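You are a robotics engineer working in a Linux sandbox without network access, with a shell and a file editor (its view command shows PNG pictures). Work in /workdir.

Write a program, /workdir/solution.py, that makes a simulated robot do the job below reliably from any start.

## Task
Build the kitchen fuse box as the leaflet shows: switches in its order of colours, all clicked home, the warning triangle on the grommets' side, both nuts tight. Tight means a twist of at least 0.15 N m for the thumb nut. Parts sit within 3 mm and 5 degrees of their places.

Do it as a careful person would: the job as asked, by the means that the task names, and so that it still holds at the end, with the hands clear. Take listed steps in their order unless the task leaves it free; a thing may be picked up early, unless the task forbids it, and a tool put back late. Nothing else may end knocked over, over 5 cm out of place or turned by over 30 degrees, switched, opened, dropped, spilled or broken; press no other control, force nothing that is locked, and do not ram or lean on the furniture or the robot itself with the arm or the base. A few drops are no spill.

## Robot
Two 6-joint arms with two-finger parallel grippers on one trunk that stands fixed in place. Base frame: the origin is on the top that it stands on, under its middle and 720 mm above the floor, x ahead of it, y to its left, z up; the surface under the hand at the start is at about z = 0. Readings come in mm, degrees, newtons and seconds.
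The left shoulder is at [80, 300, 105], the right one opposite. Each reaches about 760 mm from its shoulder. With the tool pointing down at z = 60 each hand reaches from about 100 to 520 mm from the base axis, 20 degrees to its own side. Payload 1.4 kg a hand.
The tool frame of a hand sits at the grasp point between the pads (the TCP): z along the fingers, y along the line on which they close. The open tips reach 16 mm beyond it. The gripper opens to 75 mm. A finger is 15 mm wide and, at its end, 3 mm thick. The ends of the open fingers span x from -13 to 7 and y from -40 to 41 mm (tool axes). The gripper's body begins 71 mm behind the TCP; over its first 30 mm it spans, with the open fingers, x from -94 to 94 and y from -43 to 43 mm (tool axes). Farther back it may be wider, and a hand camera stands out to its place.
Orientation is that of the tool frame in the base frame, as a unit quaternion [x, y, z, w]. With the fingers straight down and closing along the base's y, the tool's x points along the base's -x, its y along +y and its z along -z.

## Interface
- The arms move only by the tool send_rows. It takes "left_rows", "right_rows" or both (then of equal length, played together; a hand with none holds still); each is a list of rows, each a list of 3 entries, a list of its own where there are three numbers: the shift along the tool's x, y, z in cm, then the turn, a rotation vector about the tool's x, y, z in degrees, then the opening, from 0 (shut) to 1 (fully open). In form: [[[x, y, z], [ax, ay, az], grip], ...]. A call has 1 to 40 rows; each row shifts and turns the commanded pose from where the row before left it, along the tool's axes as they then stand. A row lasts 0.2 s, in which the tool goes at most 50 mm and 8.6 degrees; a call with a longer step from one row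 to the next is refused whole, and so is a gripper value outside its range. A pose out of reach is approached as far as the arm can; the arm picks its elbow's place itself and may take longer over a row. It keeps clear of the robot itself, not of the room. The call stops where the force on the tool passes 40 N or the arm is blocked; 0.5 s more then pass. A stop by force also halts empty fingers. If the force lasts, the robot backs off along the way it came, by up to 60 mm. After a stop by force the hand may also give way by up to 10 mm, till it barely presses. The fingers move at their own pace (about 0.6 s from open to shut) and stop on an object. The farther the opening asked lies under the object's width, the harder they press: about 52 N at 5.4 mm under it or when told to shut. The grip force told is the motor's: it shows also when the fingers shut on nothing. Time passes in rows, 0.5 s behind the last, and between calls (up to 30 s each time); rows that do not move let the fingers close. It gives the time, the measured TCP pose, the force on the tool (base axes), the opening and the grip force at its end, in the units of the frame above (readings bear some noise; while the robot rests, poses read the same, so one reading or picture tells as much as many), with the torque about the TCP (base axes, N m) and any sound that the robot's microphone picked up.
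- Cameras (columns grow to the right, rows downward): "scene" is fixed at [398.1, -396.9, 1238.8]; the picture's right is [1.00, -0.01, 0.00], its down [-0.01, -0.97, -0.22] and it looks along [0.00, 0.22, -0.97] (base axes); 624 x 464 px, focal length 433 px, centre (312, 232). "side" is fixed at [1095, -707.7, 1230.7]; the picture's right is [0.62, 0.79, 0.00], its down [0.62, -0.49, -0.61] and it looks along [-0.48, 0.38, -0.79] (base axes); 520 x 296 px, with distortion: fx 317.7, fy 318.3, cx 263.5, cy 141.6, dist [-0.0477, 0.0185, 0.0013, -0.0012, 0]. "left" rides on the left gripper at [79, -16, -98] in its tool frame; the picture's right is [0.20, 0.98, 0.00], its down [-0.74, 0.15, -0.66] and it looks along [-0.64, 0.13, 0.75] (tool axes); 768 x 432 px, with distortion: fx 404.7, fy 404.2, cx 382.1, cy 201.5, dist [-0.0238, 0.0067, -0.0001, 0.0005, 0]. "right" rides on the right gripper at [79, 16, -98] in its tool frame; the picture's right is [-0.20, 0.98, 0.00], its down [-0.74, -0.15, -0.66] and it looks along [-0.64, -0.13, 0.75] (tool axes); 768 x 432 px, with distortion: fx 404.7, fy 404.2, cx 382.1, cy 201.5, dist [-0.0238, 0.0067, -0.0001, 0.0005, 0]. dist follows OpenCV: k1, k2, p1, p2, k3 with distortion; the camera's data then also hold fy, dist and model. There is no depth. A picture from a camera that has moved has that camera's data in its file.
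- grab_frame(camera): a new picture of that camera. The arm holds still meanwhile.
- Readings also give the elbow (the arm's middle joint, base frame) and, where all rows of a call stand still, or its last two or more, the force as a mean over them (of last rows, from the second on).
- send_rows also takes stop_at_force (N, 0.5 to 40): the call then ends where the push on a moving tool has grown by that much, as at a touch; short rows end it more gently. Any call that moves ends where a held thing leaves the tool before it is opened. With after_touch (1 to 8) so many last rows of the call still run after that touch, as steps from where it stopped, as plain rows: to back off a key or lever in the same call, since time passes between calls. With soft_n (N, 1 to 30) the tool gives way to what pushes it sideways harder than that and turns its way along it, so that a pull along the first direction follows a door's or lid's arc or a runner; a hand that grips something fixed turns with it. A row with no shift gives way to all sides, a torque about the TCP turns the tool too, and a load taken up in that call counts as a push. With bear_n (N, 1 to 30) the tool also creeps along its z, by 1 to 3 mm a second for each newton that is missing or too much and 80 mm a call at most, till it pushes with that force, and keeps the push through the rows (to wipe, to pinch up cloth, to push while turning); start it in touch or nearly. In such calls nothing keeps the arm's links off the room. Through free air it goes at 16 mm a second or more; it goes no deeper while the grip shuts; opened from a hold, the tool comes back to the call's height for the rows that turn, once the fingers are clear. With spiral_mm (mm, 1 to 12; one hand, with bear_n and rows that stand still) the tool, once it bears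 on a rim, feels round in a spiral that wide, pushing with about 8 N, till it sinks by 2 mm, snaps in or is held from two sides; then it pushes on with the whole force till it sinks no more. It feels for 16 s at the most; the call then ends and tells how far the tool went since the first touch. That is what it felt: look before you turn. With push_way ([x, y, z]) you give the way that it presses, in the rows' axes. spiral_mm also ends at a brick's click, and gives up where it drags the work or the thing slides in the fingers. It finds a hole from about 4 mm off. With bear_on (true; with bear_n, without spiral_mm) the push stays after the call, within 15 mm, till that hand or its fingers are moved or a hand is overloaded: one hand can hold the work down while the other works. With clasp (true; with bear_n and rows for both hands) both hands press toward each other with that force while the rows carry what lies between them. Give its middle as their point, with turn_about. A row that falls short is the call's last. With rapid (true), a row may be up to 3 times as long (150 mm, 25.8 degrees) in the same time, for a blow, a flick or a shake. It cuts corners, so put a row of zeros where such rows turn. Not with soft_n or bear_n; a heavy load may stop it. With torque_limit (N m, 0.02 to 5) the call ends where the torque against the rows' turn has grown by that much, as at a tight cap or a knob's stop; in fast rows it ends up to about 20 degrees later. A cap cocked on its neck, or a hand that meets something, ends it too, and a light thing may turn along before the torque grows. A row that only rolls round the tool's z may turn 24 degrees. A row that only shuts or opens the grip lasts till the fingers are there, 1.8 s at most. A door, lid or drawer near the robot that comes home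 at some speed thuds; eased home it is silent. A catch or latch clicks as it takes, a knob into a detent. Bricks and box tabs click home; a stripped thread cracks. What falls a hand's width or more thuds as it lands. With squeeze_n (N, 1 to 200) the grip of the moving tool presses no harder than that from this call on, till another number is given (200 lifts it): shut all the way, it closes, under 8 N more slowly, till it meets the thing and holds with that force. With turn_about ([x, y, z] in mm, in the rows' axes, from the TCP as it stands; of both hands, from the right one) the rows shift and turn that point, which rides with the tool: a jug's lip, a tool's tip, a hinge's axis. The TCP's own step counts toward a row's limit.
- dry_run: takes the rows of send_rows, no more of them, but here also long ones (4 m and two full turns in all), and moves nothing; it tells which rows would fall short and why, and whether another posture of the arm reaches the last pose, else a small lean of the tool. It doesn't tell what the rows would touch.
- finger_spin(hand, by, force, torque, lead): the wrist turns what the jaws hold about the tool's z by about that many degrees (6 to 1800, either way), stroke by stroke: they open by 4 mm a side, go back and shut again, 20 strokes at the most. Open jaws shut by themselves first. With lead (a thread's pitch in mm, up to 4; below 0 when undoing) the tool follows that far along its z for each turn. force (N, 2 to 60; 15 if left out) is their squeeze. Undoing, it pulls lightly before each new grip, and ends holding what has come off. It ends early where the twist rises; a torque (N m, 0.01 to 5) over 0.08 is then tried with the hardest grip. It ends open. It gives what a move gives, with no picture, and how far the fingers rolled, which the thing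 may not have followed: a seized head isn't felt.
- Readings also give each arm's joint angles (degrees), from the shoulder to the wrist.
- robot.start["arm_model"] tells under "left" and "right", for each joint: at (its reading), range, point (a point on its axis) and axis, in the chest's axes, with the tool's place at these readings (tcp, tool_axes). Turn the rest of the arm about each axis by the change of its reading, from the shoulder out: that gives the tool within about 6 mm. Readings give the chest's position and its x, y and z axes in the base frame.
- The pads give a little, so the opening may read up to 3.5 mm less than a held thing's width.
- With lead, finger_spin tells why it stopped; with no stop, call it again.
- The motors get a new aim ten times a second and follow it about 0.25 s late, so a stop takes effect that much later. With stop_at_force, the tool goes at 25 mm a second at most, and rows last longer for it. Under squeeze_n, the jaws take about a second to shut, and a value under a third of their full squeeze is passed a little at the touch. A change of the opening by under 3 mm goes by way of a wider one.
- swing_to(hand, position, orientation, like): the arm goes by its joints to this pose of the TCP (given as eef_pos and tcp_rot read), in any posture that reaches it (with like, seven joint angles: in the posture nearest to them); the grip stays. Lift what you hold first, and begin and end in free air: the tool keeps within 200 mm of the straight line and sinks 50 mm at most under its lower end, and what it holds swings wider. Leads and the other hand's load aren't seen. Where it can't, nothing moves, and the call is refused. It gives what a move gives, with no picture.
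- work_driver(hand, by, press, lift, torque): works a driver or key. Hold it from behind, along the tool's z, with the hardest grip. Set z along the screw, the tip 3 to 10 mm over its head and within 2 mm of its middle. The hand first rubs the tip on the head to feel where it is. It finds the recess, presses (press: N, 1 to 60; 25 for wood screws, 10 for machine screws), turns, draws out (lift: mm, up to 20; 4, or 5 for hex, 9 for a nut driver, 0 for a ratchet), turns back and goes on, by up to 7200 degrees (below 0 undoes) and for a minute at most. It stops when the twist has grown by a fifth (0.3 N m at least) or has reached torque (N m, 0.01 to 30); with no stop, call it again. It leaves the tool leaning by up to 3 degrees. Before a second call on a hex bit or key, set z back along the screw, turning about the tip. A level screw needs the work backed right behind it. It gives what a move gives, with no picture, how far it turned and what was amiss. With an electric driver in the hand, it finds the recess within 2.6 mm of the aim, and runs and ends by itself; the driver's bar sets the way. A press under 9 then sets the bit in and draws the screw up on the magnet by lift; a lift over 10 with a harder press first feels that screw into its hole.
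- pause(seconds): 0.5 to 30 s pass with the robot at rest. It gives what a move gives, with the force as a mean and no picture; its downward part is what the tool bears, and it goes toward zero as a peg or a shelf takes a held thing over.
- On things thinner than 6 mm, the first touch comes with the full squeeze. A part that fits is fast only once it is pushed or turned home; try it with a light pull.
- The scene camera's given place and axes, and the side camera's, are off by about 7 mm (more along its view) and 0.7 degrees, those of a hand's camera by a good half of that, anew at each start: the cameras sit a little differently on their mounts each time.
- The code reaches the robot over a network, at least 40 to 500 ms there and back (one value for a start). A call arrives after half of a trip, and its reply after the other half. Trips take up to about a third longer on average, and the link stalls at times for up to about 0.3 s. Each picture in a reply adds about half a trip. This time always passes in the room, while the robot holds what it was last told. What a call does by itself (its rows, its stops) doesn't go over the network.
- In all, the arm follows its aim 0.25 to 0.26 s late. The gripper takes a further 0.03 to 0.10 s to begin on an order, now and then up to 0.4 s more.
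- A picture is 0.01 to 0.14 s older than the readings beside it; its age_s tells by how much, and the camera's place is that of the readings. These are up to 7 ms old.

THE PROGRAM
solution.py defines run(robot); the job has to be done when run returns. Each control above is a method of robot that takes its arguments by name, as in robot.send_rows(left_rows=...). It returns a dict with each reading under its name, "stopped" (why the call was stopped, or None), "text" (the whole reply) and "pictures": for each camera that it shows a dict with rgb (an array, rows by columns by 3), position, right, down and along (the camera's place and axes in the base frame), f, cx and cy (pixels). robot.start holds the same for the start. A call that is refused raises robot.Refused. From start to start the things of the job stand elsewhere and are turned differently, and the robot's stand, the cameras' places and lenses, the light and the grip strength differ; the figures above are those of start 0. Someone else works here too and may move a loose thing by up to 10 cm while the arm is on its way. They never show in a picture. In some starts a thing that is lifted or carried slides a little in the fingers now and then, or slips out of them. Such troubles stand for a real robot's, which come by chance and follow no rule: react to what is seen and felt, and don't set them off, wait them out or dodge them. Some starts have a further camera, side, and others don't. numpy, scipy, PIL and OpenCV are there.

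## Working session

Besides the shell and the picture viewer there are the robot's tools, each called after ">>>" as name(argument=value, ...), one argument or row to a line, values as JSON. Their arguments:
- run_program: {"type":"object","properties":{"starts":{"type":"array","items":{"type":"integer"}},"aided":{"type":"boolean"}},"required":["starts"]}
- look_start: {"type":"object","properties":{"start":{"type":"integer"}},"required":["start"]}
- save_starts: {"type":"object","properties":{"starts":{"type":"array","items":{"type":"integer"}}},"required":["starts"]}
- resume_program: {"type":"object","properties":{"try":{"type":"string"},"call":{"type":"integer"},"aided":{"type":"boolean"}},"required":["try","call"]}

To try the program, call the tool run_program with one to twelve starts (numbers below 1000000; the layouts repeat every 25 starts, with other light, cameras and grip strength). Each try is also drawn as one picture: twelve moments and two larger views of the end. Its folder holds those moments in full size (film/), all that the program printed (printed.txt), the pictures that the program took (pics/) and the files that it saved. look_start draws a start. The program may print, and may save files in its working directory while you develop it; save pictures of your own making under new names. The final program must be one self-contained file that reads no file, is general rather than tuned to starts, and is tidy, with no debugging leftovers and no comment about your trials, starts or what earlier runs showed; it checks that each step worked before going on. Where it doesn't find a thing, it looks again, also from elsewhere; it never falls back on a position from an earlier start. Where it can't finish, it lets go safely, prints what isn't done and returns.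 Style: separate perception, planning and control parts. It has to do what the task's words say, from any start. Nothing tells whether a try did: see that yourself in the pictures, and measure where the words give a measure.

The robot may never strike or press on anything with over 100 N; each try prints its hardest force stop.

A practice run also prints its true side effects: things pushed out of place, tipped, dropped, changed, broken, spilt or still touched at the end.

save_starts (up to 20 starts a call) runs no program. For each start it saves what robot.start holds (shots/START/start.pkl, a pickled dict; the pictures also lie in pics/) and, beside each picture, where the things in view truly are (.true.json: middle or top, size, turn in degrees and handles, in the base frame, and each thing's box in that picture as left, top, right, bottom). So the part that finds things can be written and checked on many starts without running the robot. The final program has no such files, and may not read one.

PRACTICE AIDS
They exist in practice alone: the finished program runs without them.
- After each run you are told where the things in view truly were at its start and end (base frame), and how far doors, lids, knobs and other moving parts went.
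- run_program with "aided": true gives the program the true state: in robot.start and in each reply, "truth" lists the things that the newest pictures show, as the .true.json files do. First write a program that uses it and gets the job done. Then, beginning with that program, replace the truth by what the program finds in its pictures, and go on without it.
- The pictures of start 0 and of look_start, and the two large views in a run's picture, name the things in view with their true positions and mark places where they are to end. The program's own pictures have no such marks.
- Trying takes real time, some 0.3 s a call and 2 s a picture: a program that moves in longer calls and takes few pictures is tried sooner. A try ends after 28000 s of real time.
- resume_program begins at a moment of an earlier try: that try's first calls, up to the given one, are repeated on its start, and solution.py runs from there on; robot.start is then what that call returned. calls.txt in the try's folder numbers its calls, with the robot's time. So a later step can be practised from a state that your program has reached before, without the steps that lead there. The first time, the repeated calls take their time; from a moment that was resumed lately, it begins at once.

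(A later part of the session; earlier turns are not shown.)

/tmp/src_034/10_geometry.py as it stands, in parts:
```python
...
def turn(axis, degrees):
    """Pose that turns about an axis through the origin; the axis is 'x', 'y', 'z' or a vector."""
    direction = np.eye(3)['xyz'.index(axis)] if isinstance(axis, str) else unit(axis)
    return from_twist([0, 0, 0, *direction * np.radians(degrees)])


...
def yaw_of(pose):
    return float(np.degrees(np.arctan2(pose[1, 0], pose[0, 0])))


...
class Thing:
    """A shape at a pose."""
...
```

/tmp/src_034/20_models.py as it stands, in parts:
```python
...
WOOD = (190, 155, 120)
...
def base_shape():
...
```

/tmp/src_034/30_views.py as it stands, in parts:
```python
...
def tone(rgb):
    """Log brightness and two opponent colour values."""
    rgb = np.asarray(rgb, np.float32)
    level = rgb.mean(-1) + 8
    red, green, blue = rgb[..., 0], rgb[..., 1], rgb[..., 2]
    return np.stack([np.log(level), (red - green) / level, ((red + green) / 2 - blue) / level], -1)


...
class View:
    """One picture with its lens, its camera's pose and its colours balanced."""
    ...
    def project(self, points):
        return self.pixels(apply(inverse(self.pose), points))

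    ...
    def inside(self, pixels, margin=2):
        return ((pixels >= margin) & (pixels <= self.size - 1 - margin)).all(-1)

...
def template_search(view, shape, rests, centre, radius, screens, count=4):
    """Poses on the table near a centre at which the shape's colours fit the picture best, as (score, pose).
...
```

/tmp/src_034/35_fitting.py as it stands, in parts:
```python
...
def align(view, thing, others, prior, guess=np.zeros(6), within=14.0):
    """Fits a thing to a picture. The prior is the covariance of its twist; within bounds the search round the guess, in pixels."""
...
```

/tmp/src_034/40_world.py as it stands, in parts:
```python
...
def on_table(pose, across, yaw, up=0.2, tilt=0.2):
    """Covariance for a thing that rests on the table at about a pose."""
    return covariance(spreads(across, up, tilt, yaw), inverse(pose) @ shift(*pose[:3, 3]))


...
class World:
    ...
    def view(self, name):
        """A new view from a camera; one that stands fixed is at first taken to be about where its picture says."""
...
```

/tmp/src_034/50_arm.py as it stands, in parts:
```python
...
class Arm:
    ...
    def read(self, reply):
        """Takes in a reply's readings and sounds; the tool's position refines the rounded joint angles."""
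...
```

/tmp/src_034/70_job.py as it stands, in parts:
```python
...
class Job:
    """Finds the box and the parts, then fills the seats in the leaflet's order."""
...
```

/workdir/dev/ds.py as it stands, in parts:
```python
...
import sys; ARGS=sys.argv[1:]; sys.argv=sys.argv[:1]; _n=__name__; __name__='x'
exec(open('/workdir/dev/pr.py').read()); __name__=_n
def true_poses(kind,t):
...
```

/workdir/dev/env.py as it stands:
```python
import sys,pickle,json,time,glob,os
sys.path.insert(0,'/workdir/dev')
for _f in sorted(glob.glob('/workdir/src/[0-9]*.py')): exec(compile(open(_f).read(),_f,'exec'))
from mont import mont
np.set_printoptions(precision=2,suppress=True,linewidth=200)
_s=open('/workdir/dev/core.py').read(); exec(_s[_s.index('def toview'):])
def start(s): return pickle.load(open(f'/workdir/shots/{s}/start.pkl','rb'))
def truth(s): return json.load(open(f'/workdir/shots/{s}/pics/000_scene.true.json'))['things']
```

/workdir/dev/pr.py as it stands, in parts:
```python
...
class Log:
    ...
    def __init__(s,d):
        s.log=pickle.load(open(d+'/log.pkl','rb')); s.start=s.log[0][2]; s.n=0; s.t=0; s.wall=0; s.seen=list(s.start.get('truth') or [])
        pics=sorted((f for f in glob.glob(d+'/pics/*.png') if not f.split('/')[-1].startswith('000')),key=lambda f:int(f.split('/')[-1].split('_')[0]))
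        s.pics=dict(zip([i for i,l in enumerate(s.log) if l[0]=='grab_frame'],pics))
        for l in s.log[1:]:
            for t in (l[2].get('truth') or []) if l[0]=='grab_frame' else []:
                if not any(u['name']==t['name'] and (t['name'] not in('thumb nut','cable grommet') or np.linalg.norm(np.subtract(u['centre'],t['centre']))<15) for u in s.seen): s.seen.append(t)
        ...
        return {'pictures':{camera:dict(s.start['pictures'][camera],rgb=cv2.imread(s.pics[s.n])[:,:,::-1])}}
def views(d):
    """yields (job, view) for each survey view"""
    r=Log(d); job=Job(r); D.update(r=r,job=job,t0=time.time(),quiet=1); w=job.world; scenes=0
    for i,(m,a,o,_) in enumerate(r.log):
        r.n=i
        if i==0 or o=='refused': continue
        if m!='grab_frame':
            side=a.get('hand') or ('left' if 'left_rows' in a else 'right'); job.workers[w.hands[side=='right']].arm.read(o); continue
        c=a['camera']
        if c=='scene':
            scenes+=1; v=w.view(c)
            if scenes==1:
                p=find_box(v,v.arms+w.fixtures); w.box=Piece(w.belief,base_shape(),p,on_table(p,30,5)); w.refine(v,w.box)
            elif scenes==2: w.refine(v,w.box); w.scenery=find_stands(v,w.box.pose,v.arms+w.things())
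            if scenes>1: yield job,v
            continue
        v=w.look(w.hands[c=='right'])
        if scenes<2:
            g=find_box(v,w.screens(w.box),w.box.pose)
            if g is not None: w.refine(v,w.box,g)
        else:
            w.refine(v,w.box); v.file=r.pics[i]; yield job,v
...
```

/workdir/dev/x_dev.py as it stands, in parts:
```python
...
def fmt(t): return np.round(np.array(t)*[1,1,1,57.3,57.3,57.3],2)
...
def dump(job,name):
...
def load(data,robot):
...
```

View /workdir/view/s30.png

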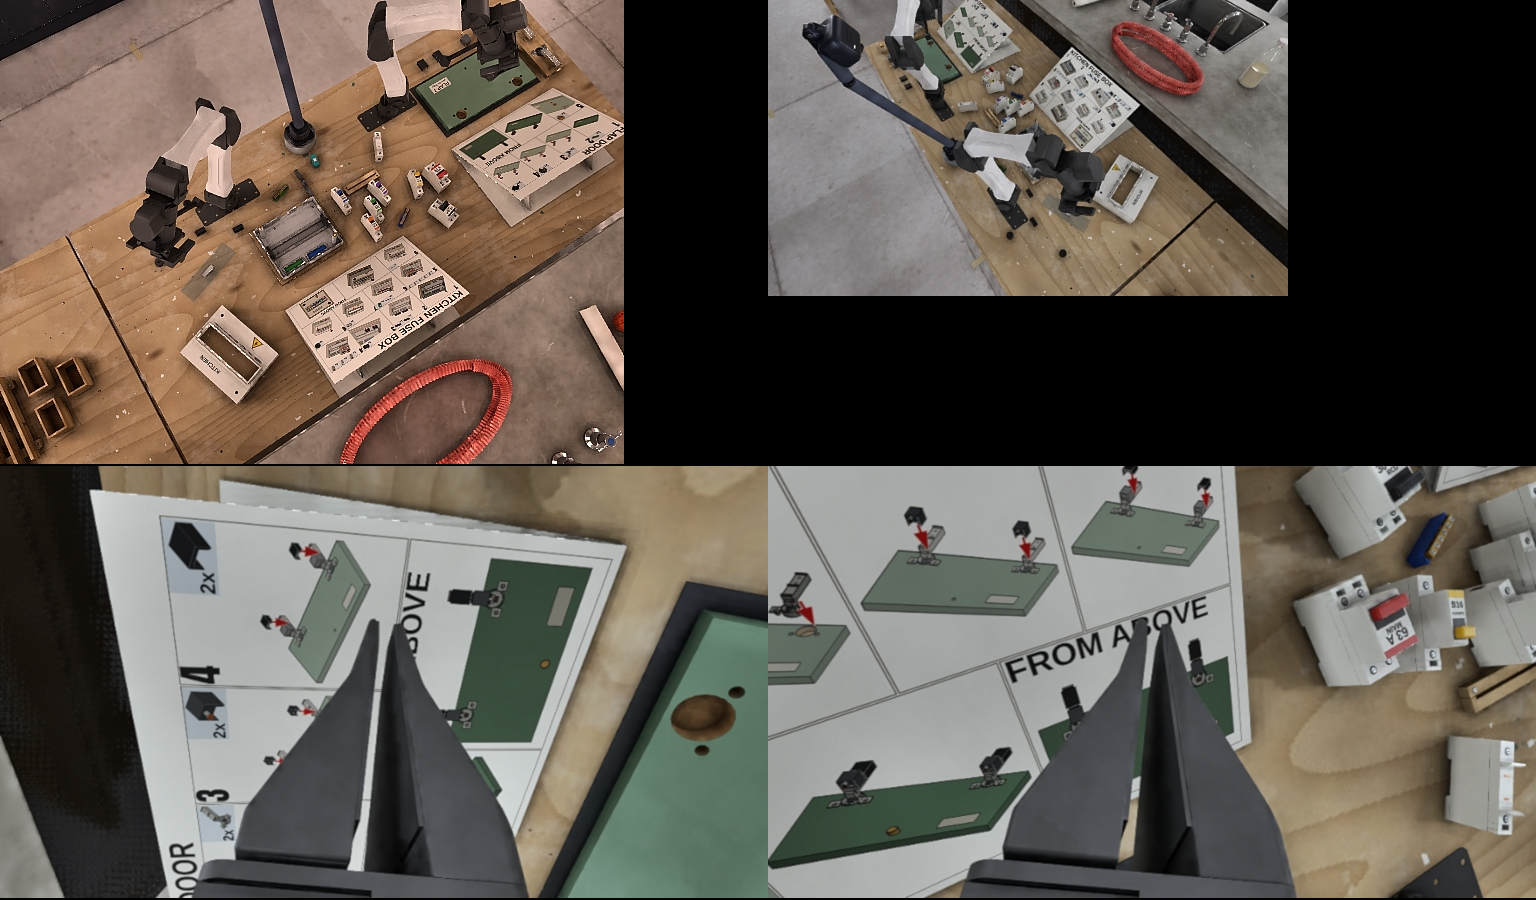

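```bash
cd /workdir; export OMP_NUM_THREADS=1 OPENBLAS_NUM_THREADS=1; grep -n "^class Fit" -A28 src/*.py | cut -d- -f3-; grep -n "^def align" -A62 src/*.py | cut -d- -f3-; grep -n "^class View" -A42 src/30_views.py | cut -d- -f2-; cat > /tmp/b30.py <<'E'
src=open('/workdir/dev/pr.py').read(); exec(src[:src.index('def views')])
d='/workdir/runs/034_start30'; r=Log(d); job=Job(r); w=job.world
for i,(m,a,o,_) in enumerate(r.log):
    r.n=i
    if i==0: continue
    if m!='grab_frame':
        side=a.get('hand') or ('left' if 'left_rows' in a else 'right'); job.workers[w.hands[side=='right']].arm.read(o); continue
    if a['camera'] not in('scene','side'): break
    v=w.view(a['camera']); sc=v.arms+w.fixtures; print(a['camera'],v.gains)
    for s,p in template_search(v,base_shape(),[turn('z',y) for y in range(0,360,10)],np.array([330.,0]),(230,420),sc):
        f=align(v,Thing(base_shape(),p),sc,on_table(p,8,5,4,2)); print(round(s,2),p[:3,3],yaw_of(p),f,f.good,f.score,fmt(f.twist))
E
python3 /tmp/b30.py
```

```text
src/35_fitting.py:7:class Fit:
    """A thing's pose as a picture shows it: the twist from the expected pose, and how sure that is."""

    def __init__(self, twist, information, support, cover, size):
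        self.twist, self.information, self.support, self.cover, self.size = twist, information, support, cover, size

    @property
    def score(self):
        return self.support + self.cover

    @property
    def good(self):
        return self.size >= 20 and self.support > 0.27 and self.cover > 0.5 and self.score > 0.93

    def __repr__(self):
        return f'edges {self.support:.2f} of {self.size}, colours {self.cover:.2f}'


NO_FIT = Fit(np.zeros(6), np.zeros((6, 6)), 0.0, 0.0, 0)


def pixel_grid(view, thing, count):
    """About so many pixel places, in rows and columns, over where a thing shows."""
    pixels = view.project(apply(thing.pose, thing.shape.corners))
    low = np.clip(pixels.min(0), 2, view.size - 5)
    high = np.clip(pixels.max(0), low + 1, view.size - 3)
    step = max(1.0, np.sqrt(np.prod(high - low) / count))
    return np.stack(np.meshgrid(np.arange(low[0], high[0], step), np.arange(low[1], high[1], step)), -1)

src/35_fitting.py:76:def align(view, thing, others, prior, guess=np.zeros(6), within=14.0):
    """Fits a thing to a picture. The prior is the covariance of its twist; within bounds the search round the guess, in pixels."""
    relative = inverse(view.pose) @ thing.pose
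    stiffness = np.linalg.inv(prior)
    guessed = Thing(thing.shape, thing.pose @ from_twist(guess))
    outline = Outline(view, guessed, others, 4, 120)
    if len(outline) < 10:
        return NO_FIT
    slopes = outline.slopes(view, relative)
    search = np.linalg.inv(stiffness + slopes.T @ slopes / len(outline) / within ** 2)
    blur = float(np.sqrt(np.mean(((slopes @ search) * slopes).sum(1))))
    twist = guess
    if blur > 0.8:
        outline = Outline(view, guessed, others, min(3 * blur + 4, 36), 150)
        slopes = outline.slopes(view, relative)
        coarse = float(np.clip(blur / 3, 1.2, 3))
        kernel = np.exp(-0.5 * ((outline.offsets[:, None] - np.arange(-outline.reach, outline.reach + 1)[:, None]) / coarse) ** 2)
        table = np.minimum((outline.fit[:, None] * kernel).max(2), 0.5) * outline.weight[:, None]
        table[:, [0, -1]] = 0
        draws = np.random.default_rng(0).normal(size=(3000, 6)) * np.linspace(0, 1.5, 3000)[:, None]
        twists = draws @ np.linalg.cholesky(search).T
        misses = twists @ slopes.T
        cells = np.clip(np.rint(misses).astype(int) + outline.reach, 0, 2 * outline.reach)
        scores = table[np.arange(len(outline)), cells].sum(1) / outline.weight.sum() - 0.001 * (draws ** 2).sum(1)
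        results = []
        for _ in range(5):
            best = scores.argmax()
            scores[np.sqrt(((misses - misses[best]) ** 2).mean(1)) < coarse] = -1
            twist = descend(view, outline, relative, guess + twists[best], stiffness, coarse * np.array([1.3, 1, 1, 0.7]))[0]
            twist = descend(view, outline, relative, twist, stiffness, (1.2, 1))[0]
            support = outline.support(outline.misses(view, relative @ from_twist(twist)))
            results.append((support - 0.004 * twist @ stiffness @ twist, twist))
        twist = max(results, key=lambda result: result[0])[1]
    outline = Outline(view, Thing(thing.shape, thing.pose @ from_twist(twist)), others, 5)
    if len(outline) < 10:
        return NO_FIT
    twist, information = descend(view, outline, relative, twist, stiffness, (1.6, 1.2, 1, 1))
    support = outline.support(outline.misses(view, relative @ from_twist(twist)))
    cover = colour_cover(view, Thing(thing.shape, thing.pose @ from_twist(twist)), others)
    return Fit(twist, information, support, cover, len(outline))


def spreads(across, up, tilt, yaw):
    """Standard deviations of a twist, from mm and degrees."""
    return np.r_[across, across, up, np.radians([tilt, tilt, yaw])]


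def covariance(spread, axes=np.eye(4)):
    """Covariance of a twist in a thing's frame, from standard deviations about a pose that is given in that frame."""
    return adjoint(axes) @ np.diag(np.square(spread)) @ adjoint(axes).T


class Belief:
    """Joint uncertainty of all estimates: a Kalman filter over blocks of six numbers.

    Each block has an owner with a method correct(change) that holds the estimate itself.
    """

    def __init__(self):
        self.covariance = np.zeros((0, 0))
        self.slots = {}

    def reset(self, owner, spread):
37:class View:
    """One picture with its lens, its camera's pose and its colours balanced."""

    def __init__(self, picture, gains=None):
        self.pose = frame([picture[k] for k in ('right', 'down', 'along')], picture['position'])
        self.focal = np.array([picture['f'], picture.get('fy', picture['f'])], float)
        self.centre = np.array([picture['cx'], picture['cy']], float)
        self.dist = np.array(picture.get('dist', [0] * 5), float)
        raw = np.asarray(picture['rgb'], np.float32)
        self.size = np.array(raw.shape[1::-1])
        self.gains = wood_gains(raw, gains)
        self.camera = None
        self.rgb = raw * self.gains.astype(np.float32)

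    def pixels(self, points):
        """Pixel places of points given in the camera's frame."""
        depth = np.maximum(points[..., 2], 1.0)
        x, y = points[..., 0] / depth, points[..., 1] / depth
        k1, k2, p1, p2 = self.dist[:4]
        r2 = np.minimum(x * x + y * y, 3.0)
        radial = 1 + r2 * (k1 + k2 * r2)
        bent = [x * radial + 2 * p1 * x * y + p2 * (r2 + 2 * x * x), y * radial + p1 * (r2 + 2 * y * y) + 2 * p2 * x * y]
        return np.stack(bent, -1) * self.focal + self.centre

    def project(self, points):
        return self.pixels(apply(inverse(self.pose), points))

    def rays(self, pixels):
        matrix = np.array([[self.focal[0], 0, self.centre[0]], [0, self.focal[1], self.centre[1]], [0, 0, 1]])
        flat = cv2.undistortPoints(np.array(pixels, float).reshape(-1, 1, 2), matrix, self.dist).reshape(-1, 2)
        return unit(np.c_[flat, np.ones(len(flat))]) @ self.pose[:3, :3].T

    def on_level(self, pixels, height):
        """Where the rays through the pixels meet a level plane."""
        rays = self.rays(pixels)
        return self.pose[:3, 3] + rays * (height - self.pose[2, 3]) / np.minimum(rays[:, 2:], -0.02)

    def inside(self, pixels, margin=2):
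        return ((pixels >= margin) & (pixels <= self.size - 1 - margin)).all(-1)

    def sample(self, pixels):
        """Colours at an array of rows by columns of pixel places."""
        return cv2.remap(self.rgb, pixels.astype(np.float32), None, cv2.INTER_LINEAR, borderMode=cv2.BORDER_REPLICATE)
scene [1.33 1.38 1.39]
0.46 [ 273.49 -183.66    0.  ] -90.00000000000001 edges 0.55 of 685, colours 0.48 False 1.0315245027816866 [ 9.69 -0.06 -0.9   1.22 -1.05  0.3 ]
0.43 [ 273.49 -183.66    0.  ] 90.0 edges 0.44 of 679, colours 0.36 False 0.8008897824125673 [-9.65 -1.23 -1.11 -1.01  0.64  0.69]
0.35 [ 273.49 -190.72    0.  ] 70.0 edges 0.27 of 664, colours 0.34 False 0.613153005347844 [-3.14  0.12 -0.64 -0.25 -0.58  7.66]
0.35 [ 273.49 -190.72    0.  ] 110.0 edges 0.31 of 687, colours 0.35 False 0.6621902890338192 [  0.28  -3.3   -1.53  -0.89   0.94 -11.37]
side [1.46 1.39 1.39]
0.33 [464.21 423.82   0.  ] -10.000000000000002 edges 0.36 of 610, colours 0.63 True 0.9911765516729746 [ 6.58 21.84  6.29 -4.65 -1.58  5.45]
0.32 [464.21 423.82   0.  ] 180.0 edges 0.37 of 592, colours 0.63 True 1.0037089459468513 [ -2.84 -26.     7.61   2.02  -1.37   0.23]
0.31 [471.27 423.82   0.  ] 10.0 edges 0.33 of 622, colours 0.63 True 0.9560891964641065 [-5.13 20.46  5.26 -5.51  0.34 -8.37]
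0.31 [464.21 423.82   0.  ] 160.0 edges 0.35 of 592, colours 0.68 True 1.0359347077591936 [ -7.69 -25.11   6.8    3.77   1.93  12.91]
```

```bash
cd /workdir; sed -n 1,36p src/30_views.py; grep -n "def bareness" -B2 -A14 src/30_views.py | cut -d- -f2-; grep -n "^def colour_cover" -A22 src/35_fitting.py | cut -d- -f2-; ls shots | tr '\n' ' '
```

```text
# ======================================================================================================
# Perception: pictures and the evidence in them
# ======================================================================================================


def tone(rgb):
    """Log brightness and two opponent colour values."""
    rgb = np.asarray(rgb, np.float32)
    level = rgb.mean(-1) + 8
    red, green, blue = rgb[..., 0], rgb[..., 1], rgb[..., 2]
    return np.stack([np.log(level), (red - green) / level, ((red + green) / 2 - blue) / level], -1)


def leeway(tones):
    """How much more than usual the brightness of tones may vary: a strong colour is told by its hue."""
    return np.maximum(np.linalg.norm(tones[..., 1:], axis=-1) - 0.45, 0)


def sheen(colour, normal, rays):
    """How much lighter than usual faces may look: dark ones that face up mirror the room when seen at a slant."""
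    return (colour.max(-1) < 100) * (normal[..., 2] > 0.8) * 2.2 * np.maximum(0.8 + (normal * rays).sum(-1), 0)


def colour_misfit(seen, expected, lighter=0.0):
    """Squared, normalised distance between tones, with room for shade and for being so much lighter."""
    strength = np.linalg.norm(expected[..., 1:], axis=-1)
    along = expected[..., 1:] / (strength[..., None] + 1e-6)
    change = seen[..., 1:] - expected[..., 1:]
    radial = (change * along).sum(-1)
    across = (change ** 2).sum(-1) - radial ** 2
    light = seen[..., 0] - expected[..., 0]
    return ((radial / (0.08 + 0.22 * strength)) ** 2 + across / (0.07 + 0.08 * strength) ** 2
            + (light / (np.where(light < 0, 0.5, 0.35 + lighter) + leeway(expected))) ** 2)



82:    def bareness(self):
        """For each pixel, the distance to the nearest one that does not show the bare table, or to the picture's edge."""
        tones = tone(cv2.blur(self.rgb, (2, 2)))
        rivals = np.max([likeness(tones, colour) for colour in (WHITE, GREY, SLATE, BRASS, YELLOW, ORANGE)], 0)
        bare = np.pad(likeness(tones, WOOD) > np.maximum(rivals, 0.2), 1).astype(np.uint8)
        return np.ascontiguousarray(cv2.distanceTransform(bare, cv2.DIST_L2, 3)[1:-1, 1:-1])


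def wood_gains(rgb, before):
    """Factors for the colour channels that give the table its usual colour.

    A camera's exposure changes from picture to picture, but not its cast: that is kept from before where little wood shows.
    """
    colours = cv2.blur(rgb, (5, 5))[::4, ::4].reshape(-1, 3)
    balance = np.ones(3) if before is None else before / before.mean()
37:def colour_cover(view, thing, others):
    """Share of the thing's visible faces that show its colours, small faces counting for more."""
    grid = pixel_grid(view, thing, 1500)
    rays = view.rays(grid)
    _, colour, normal, owner = cast([thing] + others, view.pose[:3, 3], rays)
    own = owner == 0
    if own.sum() < 10:
        return 0.0
    seen = tone(view.sample(grid)).reshape(-1, 3)[own]
    misfit = colour_misfit(seen, tone(shaded(colour[own], normal[own])), sheen(colour, normal, rays)[own])
    agrees = np.exp(-(misfit / 10) ** 2) * np.where(colour_misfit(seen, tone(WOOD)) + 1 < misfit, 0.2, 1)
    labels = np.unique(colour[own], axis=0, return_inverse=True)[1]
    weights = np.bincount(labels)[labels] ** -0.5
    return float(weights @ agrees / weights.sum())


def preference(view, thing, rival, others):
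    """How much better a thing suits the picture than a rival does, from -1 to 1, where their colours differ."""
    grid = pixel_grid(view, thing, 6000)
    seen, rays = tone(view.sample(grid)).reshape(-1, 3), view.rays(grid)
    first, second = (cast([candidate] + others, view.pose[:3, 3], rays) for candidate in (thing, rival))
    differ = np.abs(first[1] - second[1]).max(1) > 40
    misfits = [np.minimum(colour_misfit(seen[differ], tone(shaded(colour[differ], normal[differ]))), 4) for _, colour, normal, _ in (first, second)]
0 1 10 11 12 13 14 15 16 17 18 19 2 20 21 22 23 24 3 4 5 6 7 8 9 
```

>>> save_starts(
  starts=[900,901,902,903,904,905,906,907,908,909,910,911,912,913,914,915,916,917,918,919],
)

```text
shots/900: start.pkl, pics/000_scene.true.json, pics/000_right.true.json, pics/000_left.true.json, pics/000_side.true.json
shots/901: start.pkl, pics/000_scene.true.json, pics/000_right.true.json, pics/000_left.true.json, pics/000_side.true.json
shots/902: start.pkl, pics/000_scene.true.json, pics/000_right.true.json, pics/000_left.true.json, pics/000_side.true.json
shots/903: start.pkl, pics/000_scene.true.json, pics/000_right.true.json, pics/000_left.true.json, pics/000_side.true.json
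shots/904: start.pkl, pics/000_scene.true.json, pics/000_right.true.json, pics/000_left.true.json, pics/000_side.true.json
shots/905: start.pkl, pics/000_scene.true.json, pics/000_right.true.json, pics/000_left.true.json, pics/000_side.true.json
shots/906: start.pkl, pics/000_scene.true.json, pics/000_right.true.json, pics/000_left.true.json, pics/000_side.true.json
shots/907: start.pkl, pics/000_scene.true.json, pics/000_right.true.json, pics/000_left.true.json, pics/000_side.true.json
shots/908: start.pkl, pics/000_scene.true.json, pics/000_right.true.json, pics/000_left.true.json, pics/000_side.true.json
shots/909: start.pkl, pics/000_scene.true.json, pics/000_right.true.json, pics/000_left.true.json, pics/000_side.true.json
shots/910: start.pkl, pics/000_scene.true.json, pics/000_right.true.json, pics/000_left.true.json, pics/000_side.true.json
shots/911: start.pkl, pics/000_scene.true.json, pics/000_right.true.json, pics/000_left.true.json, pics/000_side.true.json
shots/912: start.pkl, pics/000_scene.true.json, pics/000_right.true.json, pics/000_left.true.json, pics/000_side.true.json
shots/913: start.pkl, pics/000_scene.true.json, pics/000_right.true.json, pics/000_left.true.json, pics/000_side.true.json
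shots/914: start.pkl, pics/000_scene.true.json, pics/000_right.true.json, pics/000_left.true.json, pics/000_side.true.json
shots/915: start.pkl, pics/000_scene.true.json, pics/000_right.true.json, pics/000_left.true.json, pics/000_side.true.json
shots/916: start.pkl, pics/000_scene.true.json, pics/000_right.true.json, pics/000_left.true.json, pics/000_side.true.json
shots/917: start.pkl, pics/000_scene.true.json, pics/000_right.true.json, pics/000_left.true.json, pics/000_side.true.json
shots/918: start.pkl, pics/000_scene.true.json, pics/000_right.true.json, pics/000_left.true.json, pics/000_side.true.json
shots/919: start.pkl, pics/000_scene.true.json, pics/000_right.true.json, pics/000_left.true.json, pics/000_side.true.json
```

```bash
cd /workdir; grep -n "^def wood_gains" -A18 src/30_views.py | cut -d- -f2- | tail -13; export OMP_NUM_THREADS=1 OPENBLAS_NUM_THREADS=1; cat > /tmp/wg.py <<'E'
exec(open('/workdir/dev/env.py').read())
S={s:start(s) for s in list(range(25))+list(range(900,920))}
for d in sorted(glob.glob('/workdir/runs/03[24]_*')):
    s=int(d.split('start')[-1])
    if s>24: S[s]=pickle.load(open(d+'/log.pkl','rb'))[0][2]
pickle.dump(S,open('/tmp/starts.pkl','wb'))
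for s,st in S.items():
    out=[]
    for c in ('scene','side'):
        if c not in st['pictures']: continue
        v=View(st['pictures'][c]); raw=np.asarray(st['pictures'][c]['rgb'],np.float32)
        P=np.stack(np.meshgrid(np.arange(40,420,8),np.arange(-800,800,8),[0]),-1)[:,:,0].astype(float)
        px=v.project(P); ok=v.inside(px); col=cv2.remap(cv2.blur(raw,(5,5)),px.astype(np.float32),None,cv2.INTER_LINEAR)[ok]
        t=tone(col); m=(t[:,2]>0.2)&(t[:,2]<0.9)&(t[:,0]>np.log(55))
        g=np.array(WOOD)/np.median(col[m],0); r=g/v.gains
        if np.abs(r/r.mean()-1).max()>0.03 or abs(r.mean()-1)>0.12: out.append(f'{c} {v.gains} ratio {r} {m.mean():.2f}')
    if out: print(s,*out)
print(len(S))
E
python3 /tmp/wg.py
```

```text
    balance = np.ones(3) if before is None else before / before.mean()
    light, red, yellow = tone(colours * balance).T
    wooden = (red > 0.1) & (red < 0.45) & (yellow > 0.17) & (yellow < (0.65 if before is None else 0.5)) & (light > 3.8)
    if wooden.sum() < (50 if before is None else 700):
        return np.ones(3) if before is None else before
    gains, kept = np.array(WOOD) / np.median(colours[wooden], 0), 0 if before is None else 3000 / (3000 + wooden.sum())
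    return (1 - kept) * gains + kept * balance * gains.mean()


def cast(things, origin, rays):
    """Distance, colour, face normal and index of the thing that each ray meets; the table is index -1. Glass tints what is behind it."""
    depth = np.where(rays[:, 2] < -1e-3, -(origin[2] + 8) / np.minimum(rays[:, 2], -1e-3), 1e5)
    colour = np.tile(np.array(WOOD, float), (len(rays), 1))
8 side [1.34 1.31 1.29] ratio [0.86 0.85 0.84] 0.70
10 side [1.51 1.4  1.36] ratio [0.82 0.8  0.79] 0.41
11 scene [1.36 1.33 1.34] ratio [0.87 0.87 0.86] 0.64 side [1.49 1.4  1.35] ratio [0.89 0.88 0.87] 0.53
14 side [2.06 1.95 1.97] ratio [0.75 0.71 0.67] 0.24
15 side [1.61 1.64 1.64] ratio [0.85 0.85 0.88] 0.59
16 scene [1.52 1.43 1.41] ratio [0.87 0.86 0.86] 0.61
19 side [1.5  1.44 1.42] ratio [0.87 0.86 0.85] 0.70
22 side [1.44 1.43 1.45] ratio [0.85 0.84 0.84] 0.59
23 scene [1.56 1.47 1.48] ratio [0.88 0.87 0.85] 0.55
24 side [1.9  1.77 1.76] ratio [0.71 0.69 0.66] 0.28
903 side [1.89 1.73 1.71] ratio [0.78 0.76 0.75] 0.51
904 side [1.56 1.46 1.41] ratio [0.87 0.86 0.85] 0.35
906 side [1.45 1.37 1.36] ratio [0.86 0.85 0.86] 0.54
909 side [1.27 1.19 1.14] ratio [0.89 0.87 0.87] 0.44
910 side [1.45 1.37 1.34] ratio [0.85 0.84 0.83] 0.48
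911 scene [1.23 1.24 1.26] ratio [0.87 0.86 0.86] 0.70 side [1.53 1.52 1.54] ratio [0.86 0.85 0.86] 0.66
912 side [1.34 1.3  1.28] ratio [0.85 0.84 0.84] 0.57
914 side [1.61 1.49 1.44] ratio [0.85 0.83 0.83] 0.36
916 scene [1.44 1.36 1.37] ratio [0.88 0.87 0.88] 0.64 side [1.48 1.42 1.39] ratio [0.88 0.87 0.87] 0.64
917 side [1.5  1.47 1.4 ] ratio [0.82 0.85 0.91] 0.66
918 scene [1.36 1.34 1.35] ratio [0.87 0.87 0.86] 0.66
33 side [1.5  1.49 1.5 ] ratio [0.86 0.85 0.85] 0.72
35 side [1.54 1.45 1.4 ] ratio [0.82 0.81 0.8 ] 0.43
30 scene [1.31 1.37 1.39] ratio [0.97 1.03 1.09] 0.70
31 side [1.4  1.36 1.37] ratio [0.87 0.86 0.86] 0.57
36 side [1.46 1.38 1.32] ratio [0.83 0.82 0.81] 0.47
42 scene [1.75 1.74 1.77] ratio [0.88 0.87 0.87] 0.62 side [1.43 1.42 1.43] ratio [0.87 0.86 0.85] 0.57
46 side [1.52 1.42 1.37] ratio [0.88 0.85 0.85] 0.45
65
```

```bash
cd /workdir; ls; wc -l src/*.py; cat src/30_views.py
```

```text
dev
pics
runs
shots
solution.py
src
start0
view
    16 src/00_head.py
   234 src/10_geometry.py
    82 src/15_kinematics.py
   205 src/20_models.py
   209 src/25_kit.py
   302 src/30_views.py
   289 src/35_fitting.py
   194 src/40_world.py
   364 src/42_search.py
   170 src/45_space.py
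    37 src/46_looking.py
   269 src/47_transfer.py
   182 src/50_arm.py
   343 src/60_skills.py
   249 src/70_job.py
  3145 total

# ======================================================================================================
# Perception: pictures and the evidence in them
# ======================================================================================================


def tone(rgb):
    """Log brightness and two opponent colour values."""
    rgb = np.asarray(rgb, np.float32)
    level = rgb.mean(-1) + 8
    red, green, blue = rgb[..., 0], rgb[..., 1], rgb[..., 2]
    return np.stack([np.log(level), (red - green) / level, ((red + green) / 2 - blue) / level], -1)


def leeway(tones):
    """How much more than usual the brightness of tones may vary: a strong colour is told by its hue."""
    return np.maximum(np.linalg.norm(tones[..., 1:], axis=-1) - 0.45, 0)


def sheen(colour, normal, rays):
    """How much lighter than usual faces may look: dark ones that face up mirror the room when seen at a slant."""
    return (colour.max(-1) < 100) * (normal[..., 2] > 0.8) * 2.2 * np.maximum(0.8 + (normal * rays).sum(-1), 0)


def colour_misfit(seen, expected, lighter=0.0):
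    """Squared, normalised distance between tones, with room for shade and for being so much lighter."""
    strength = np.linalg.norm(expected[..., 1:], axis=-1)
    along = expected[..., 1:] / (strength[..., None] + 1e-6)
    change = seen[..., 1:] - expected[..., 1:]
    radial = (change * along).sum(-1)
    across = (change ** 2).sum(-1) - radial ** 2
    light = seen[..., 0] - expected[..., 0]
    return ((radial / (0.08 + 0.22 * strength)) ** 2 + across / (0.07 + 0.08 * strength) ** 2
            + (light / (np.where(light < 0, 0.5, 0.35 + lighter) + leeway(expected))) ** 2)


class View:
    """One picture with its lens, its camera's pose and its colours balanced."""

    def __init__(self, picture, gains=None):
        self.pose = frame([picture[k] for k in ('right', 'down', 'along')], picture['position'])
        self.focal = np.array([picture['f'], picture.get('fy', picture['f'])], float)
        self.centre = np.array([picture['cx'], picture['cy']], float)
        self.dist = np.array(picture.get('dist', [0] * 5), float)
        raw = np.asarray(picture['rgb'], np.float32)
        self.size = np.array(raw.shape[1::-1])
        self.gains = wood_gains(raw, gains)
        self.camera = None
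        self.rgb = raw * self.gains.astype(np.float32)

    def pixels(self, points):
        """Pixel places of points given in the camera's frame."""
        depth = np.maximum(points[..., 2], 1.0)
        x, y = points[..., 0] / depth, points[..., 1] / depth
        k1, k2, p1, p2 = self.dist[:4]
        r2 = np.minimum(x * x + y * y, 3.0)
        radial = 1 + r2 * (k1 + k2 * r2)
        bent = [x * radial + 2 * p1 * x * y + p2 * (r2 + 2 * x * x), y * radial + p1 * (r2 + 2 * y * y) + 2 * p2 * x * y]
        return np.stack(bent, -1) * self.focal + self.centre

    def project(self, points):
        return self.pixels(apply(inverse(self.pose), points))

    def rays(self, pixels):
        matrix = np.array([[self.focal[0], 0, self.centre[0]], [0, self.focal[1], self.centre[1]], [0, 0, 1]])
        flat = cv2.undistortPoints(np.array(pixels, float).reshape(-1, 1, 2), matrix, self.dist).reshape(-1, 2)
        return unit(np.c_[flat, np.ones(len(flat))]) @ self.pose[:3, :3].T

    def on_level(self, pixels, height):
        """Where the rays through the pixels meet a level plane."""
        rays = self.rays(pixels)
        return self.pose[:3, 3] + rays * (height - self.pose[2, 3]) / np.minimum(rays[:, 2:], -0.02)

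    def inside(self, pixels, margin=2):
        return ((pixels >= margin) & (pixels <= self.size - 1 - margin)).all(-1)

    def sample(self, pixels):
        """Colours at an array of rows by columns of pixel places."""
        return cv2.remap(self.rgb, pixels.astype(np.float32), None, cv2.INTER_LINEAR, borderMode=cv2.BORDER_REPLICATE)

    def bareness(self):
        """For each pixel, the distance to the nearest one that does not show the bare table, or to the picture's edge."""
        tones = tone(cv2.blur(self.rgb, (2, 2)))
        rivals = np.max([likeness(tones, colour) for colour in (WHITE, GREY, SLATE, BRASS, YELLOW, ORANGE)], 0)
        bare = np.pad(likeness(tones, WOOD) > np.maximum(rivals, 0.2), 1).astype(np.uint8)
        return np.ascontiguousarray(cv2.distanceTransform(bare, cv2.DIST_L2, 3)[1:-1, 1:-1])


def wood_gains(rgb, before):
    """Factors for the colour channels that give the table its usual colour.

    A camera's exposure changes from picture to picture, but not its cast: that is kept from before where little wood shows.
    """
    colours = cv2.blur(rgb, (5, 5))[::4, ::4].reshape(-1, 3)
    balance = np.ones(3) if before is None else before / before.mean()
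    light, red, yellow = tone(colours * balance).T
    wooden = (red > 0.1) & (red < 0.45) & (yellow > 0.17) & (yellow < (0.65 if before is None else 0.5)) & (light > 3.8)
    if wooden.sum() < (50 if before is None else 700):
        return np.ones(3) if before is None else before
    gains, kept = np.array(WOOD) / np.median(colours[wooden], 0), 0 if before is None else 3000 / (3000 + wooden.sum())
    return (1 - kept) * gains + kept * balance * gains.mean()


def cast(things, origin, rays):
    """Distance, colour, face normal and index of the thing that each ray meets; the table is index -1. Glass tints what is behind it."""
    depth = np.where(rays[:, 2] < -1e-3, -(origin[2] + 8) / np.minimum(rays[:, 2], -1e-3), 1e5)
    colour = np.tile(np.array(WOOD, float), (len(rays), 1))
    normal = np.tile([0.0, 0.0, 1.0], (len(rays), 1))
    owner = np.full(len(rays), -1)
    for index, thing in enumerate(things):
        offset = thing.middle - origin
        which = np.flatnonzero(offset @ offset - np.maximum(rays @ offset, 0) ** 2 < thing.shape.radius ** 2)
        if not len(which):
            continue
        reach, face = thing.shape.cast(apply(inverse(thing.pose), origin), rays[which] @ thing.pose[:3, :3])
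        hit = reach < depth[which]
        which, face = which[hit], face[hit]
        depth[which], colour[which], owner[which] = reach[hit], thing.shape.colours[face], index
        normal[which] = thing.shape.normals[face] @ thing.pose[:3, :3].T
    clear = (colour == GLASS).all(1)
    if clear.any():
        behind = cast([thing for thing in things if thing is not things[owner[clear][0]]], origin, rays[clear])
        colour[clear] = np.rint(shaded(*behind[1:3]) * GLASS / WOOD)
    return depth, colour, normal, owner


def upper_points(thing):
    """Some points on the upper half of a thing."""
    points = apply(thing.pose, thing.shape.skin)
    points = points[points[:, 2] >= np.median(points[:, 2])]
    return points[::len(points) // 40 + 1]


def in_sight(lens, camera, screens, points):
    """Which of the points a camera at a pose would see."""
    local = apply(inverse(camera), points)
    seen = (local[:, 2] > 40) & lens.inside(lens.pixels(local), 12)
    if seen.any():
        offsets = points[seen] - camera[:3, 3]
        seen[seen] = cast(screens, camera[:3, 3], unit(offsets))[0] > np.linalg.norm(offsets, axis=1) - 2
    return seen


def shaded(colour, normal):
    return colour * ([0.78, 0.75, 0.72] + np.abs(normal[:, 2:]) * [0.22, 0.25, 0.28])


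class Outline:
    """The visible edge points of a thing, and how well the picture fits each at offsets across the edge."""

    def __init__(self, view, thing, others, reach, limit=450):
        origin = view.pose[:3, 3]
        points, directions, first, second, smooth = thing.shape.edges
        toward = apply(inverse(thing.pose), origin) - points
        facing = np.array([(first * toward).sum(1) > 0, (second * toward).sum(1) > 0])
        keep = np.where(smooth, facing[0] != facing[1], facing.any(0))
        placed = apply(thing.pose, points)
        directions = directions @ thing.pose[:3, :3].T
        rays = unit(placed - origin)
        sideways = np.cross(rays, directions)
        keep &= view.inside(view.project(placed), 4) & (rays @ view.pose[:3, 2] > 0.3)
        keep &= np.linalg.norm(sideways, axis=1) > 0.25
        index = np.flatnonzero(keep)
        if len(index) > 2 * limit:
            index = index[np.linspace(0, len(index) - 1, 2 * limit).astype(int)]
        rays, sideways = rays[index], unit(sideways[index]) / view.focal[0]
        distance = np.linalg.norm(placed[index] - origin, axis=1)
        fan = np.concatenate([unit(rays + k * sideways) for k in (0, -1.3, 1.3, -3.5, 3.5)])
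        depth, colour, normal, owner = (a.reshape(5, len(index), *a.shape[1:]) for a in cast([thing] + others, origin, fan))
        jump = np.abs(depth[1] - depth[2]) > 5 * distance / view.focal[0] + 4
        contrast = np.abs(colour[1] - colour[2]).max(1) > 15
        crease = (normal[1] * normal[2]).sum(1) < 0.8
        covered = ((owner > 0) & (depth < distance - 8)).any(0)
        keep = (depth[0] > distance - 0.4) & ~covered & (jump | contrast | crease) & (owner[1:3] == 0).any(0)
        self.index = index[keep]
        self.points = points[self.index]
        self.weight = np.where(contrast, 1.0, 0.4)[keep]
        self.sides = [tone(shaded(colour[k][keep], normal[k][keep])) for k in (1, 2)]
        self.sheens = sheen(colour[1:3], normal[1:3], rays)[:, keep]
        self.pixels = view.project(placed[self.index])
        tangent = unit(view.project(placed[self.index] + 0.1 * directions[self.index]) - self.pixels)
        self.normals = np.c_[-tangent[:, 1], tangent[:, 0]]
        beside = view.project(origin + 100 * (rays + sideways)[keep]) - self.pixels
        self.normals *= np.sign((self.normals * beside).sum(1))[:, None]
        self.reach = int(reach)
        if len(self.index):
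            self._measure(view, tangent)

    def __len__(self):
        return len(self.index)

    def _measure(self, view, tangent):
        offsets = np.arange(-self.reach - 3, self.reach + 4)
        line = self.pixels[:, None] + offsets[None, :, None] * self.normals[:, None]
        profile = sum(view.sample(line + k * tangent[:, None]) for k in (-1.5, 0, 1.5)) / 3
        slope = np.linalg.norm(profile[:, 3:-1] - profile[:, 1:-3], axis=2)
        left, here, right = slope[:, :-2], slope[:, 1:-1], slope[:, 2:]
        before, after = tone(profile[:, 1:-5]), tone(profile[:, 5:-1])
        strength = here / (profile[:, 3:-3].mean(2) + 60)
        fit = strength ** 2 / (strength ** 2 + 0.1 ** 2)
        for seen, expected, lighter in zip((before, after), self.sides, self.sheens):
            fit *= 0.25 + 0.75 * np.exp(-colour_misfit(seen, expected[:, None], lighter[:, None]) / 6)
        step = (after - before) - (self.sides[1] - self.sides[0])[:, None]
        room = [0.3, 0.1, 0.15] + 0.45 * np.abs(self.sides[1] - self.sides[0])
        room[:, 0] += np.maximum(*map(leeway, self.sides)) + self.sheens.max(0)
        fit *= 0.1 + 0.9 * np.exp(-((step / room[:, None]) ** 2).sum(2) / 2)
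        peak = (here >= left) & (here > right) & view.inside(line[:, 3:-3])
        self.fit = np.where(peak, fit, 0)
        self.offsets = offsets[3:-3] + np.clip(0.5 * (right - left) / np.maximum(2 * here - left - right, 1e-6), -0.5, 0.5)

    def misses(self, view, pose):
        """How far the edge points lie along their normals from where they were, given a pose in the camera's frame."""
        return ((view.pixels(apply(pose, self.points)) - self.pixels) * self.normals).sum(1)

    def slopes(self, view, pose):
        """Change of those offsets with a twist of the thing in its own frame."""
        seen = apply(pose, self.points)
        pull = self.normals * view.focal / seen[:, 2:]
        pull = np.c_[pull, -(pull * seen[:, :2]).sum(1) / seen[:, 2]] @ pose[:3, :3]
        return np.c_[pull, np.cross(self.points, pull)]

    def match(self, misses, spread):
        """For each point the way to the edge that fits best, and the trust in it."""
        way = self.offsets - misses[:, None]
        chance = self.fit * np.exp(-0.5 * (way / spread) ** 2)
        best = chance.argmax(1)
        rows = np.arange(len(best))
        top = chance[rows, best]
        return way[rows, best], self.weight * top / (chance.sum(1) + 0.15)

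    def support(self, misses, spread=1.2):
        """Share of the outline that the picture bears out."""
        chance = (self.fit * np.exp(-0.5 * ((self.offsets - misses[:, None]) / spread) ** 2)).max(1)
        return float(self.weight @ np.minimum(chance / 0.4, 1) / self.weight.sum())


def likeness(tones, colour):
    """How much tones look like a colour, from 0 to 1."""
    return np.exp(-colour_misfit(tones, tone(np.array(colour) * [0.9, 0.88, 0.87])) / 4)


def painted(shape, labels, eye, places, size):
    """A picture of a shape's solids, each with its label, where its corners show at the places; -1 elsewhere.

    The eye's place in the shape's frame tells which solids lie in front.
    """
    canvas = np.full(size[::-1], -1, np.int16)
    corners = np.split(np.rint(places * 8).astype(np.int32), np.cumsum([len(solid.corners) for solid in shape.solids])[:-1])
    apart = np.maximum(np.maximum(shape.bounds[:, 0] - eye, eye - shape.bounds[:, 1]), 0)
    for index in np.argsort(-(apart @ [1e-3, 1e-3, 1])):
        cv2.fillConvexPoly(canvas, cv2.convexHull(corners[index]), int(labels[index]), shift=3)
    return canvas


def template_search(view, shape, rests, centre, radius, screens, count=4):
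    """Poses on the table near a centre at which the shape's colours fit the picture best, as (score, pose).

    The rests are the poses about the origin to try; the screens are things that may hide the shape.
    The radius may differ between x and y.
    """
    origin = view.pose[:3, 3]
    poses = shift(*centre) @ np.array(rests)
    corners = apply(poses, shape.corners)
    level = float(corners[..., 2].min() + corners[..., 2].max()) / 2
    pitch = max(shape.radius / 22, np.linalg.norm(np.r_[centre, level] - origin) / view.focal[0])
    shadows = origin[:2] + (corners - origin)[..., :2] * (level - origin[2]) / np.minimum(corners[..., 2:] - origin[2], -20) - centre
    shadows = np.clip(shadows, *both(3 * shape.radius)) / pitch
    lows, highs = np.floor(shadows.min(1)).astype(int) - 4, np.ceil(shadows.max(1)).astype(int) + 5
    span = (np.ones(2) * radius / pitch).astype(int) + 1
    first, last = lows.min(0) - span, highs.max(0) + span
    ground = np.stack(np.meshgrid(*(middle + pitch * np.arange(*ends) for middle, *ends in zip(centre, first, last)), [level]), -1)[:, :, 0]
    pixels = view.project(ground)
    tones = tone(view.sample(pixels))
    depth, _, _, owner = cast(screens, origin, unit(ground[::2, ::2] - origin).reshape(-1, 3))
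    hidden = ((owner >= 0) & (depth < np.linalg.norm(ground[::2, ::2] - origin, axis=2).ravel())).reshape(ground[::2, ::2].shape[:2])
    hidden = hidden.repeat(2, 0).repeat(2, 1)[:ground.shape[0], :ground.shape[1]]
    shown = view.inside(pixels) & ~hidden & ((ground - origin) @ view.pose[:3, 2] > 20)
    colours, labels = np.unique([solid.colour for solid in shape.solids], axis=0, return_inverse=True)
    wood = likeness(tones, WOOD)
    maps = [np.where(shown, like / (like + wood + 0.03), 0.3).astype(np.float32) for like in (likeness(tones, colour) for colour in colours)]
    results = []
    for pose, shadow, low, high in zip(poses, shadows, lows, highs):
        label = painted(shape, labels, apply(inverse(pose), origin), shadow - low, high - low)
        areas = np.bincount(label[label >= 0], minlength=len(colours))
        body = (label >= 0).astype(np.uint8)
        ring = (cv2.dilate(body, np.ones((7, 7))) - body).astype(np.float32)
        shares = np.sqrt(areas) / np.sqrt(areas).sum()
        window = tuple(slice(start, end) for start, end in zip(low - span - first, high + span - first))[::-1]
        score = 0
        for index in np.flatnonzero(areas):
            mask = ((label == index) * shares[index] / areas[index]).astype(np.float32)
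            if index == areas.argmax():
                mask -= 0.4 * ring / ring.sum()
            score = score + cv2.matchTemplate(maps[index][window], mask, cv2.TM_CCORR)
        row, column = np.unravel_index(score.argmax(), score.shape)
        results.append((float(score.max()), shift(*((column, row) - span) * pitch) @ pose))
    best = []
    for score, pose in sorted(results, key=lambda result: -result[0]):
        if len(best) < count and all(gap(pose, other)[0] > shape.radius / 4 or gap(pose, other)[1] > 16 for _, other in best):
            best.append((score, pose))
    return best
```

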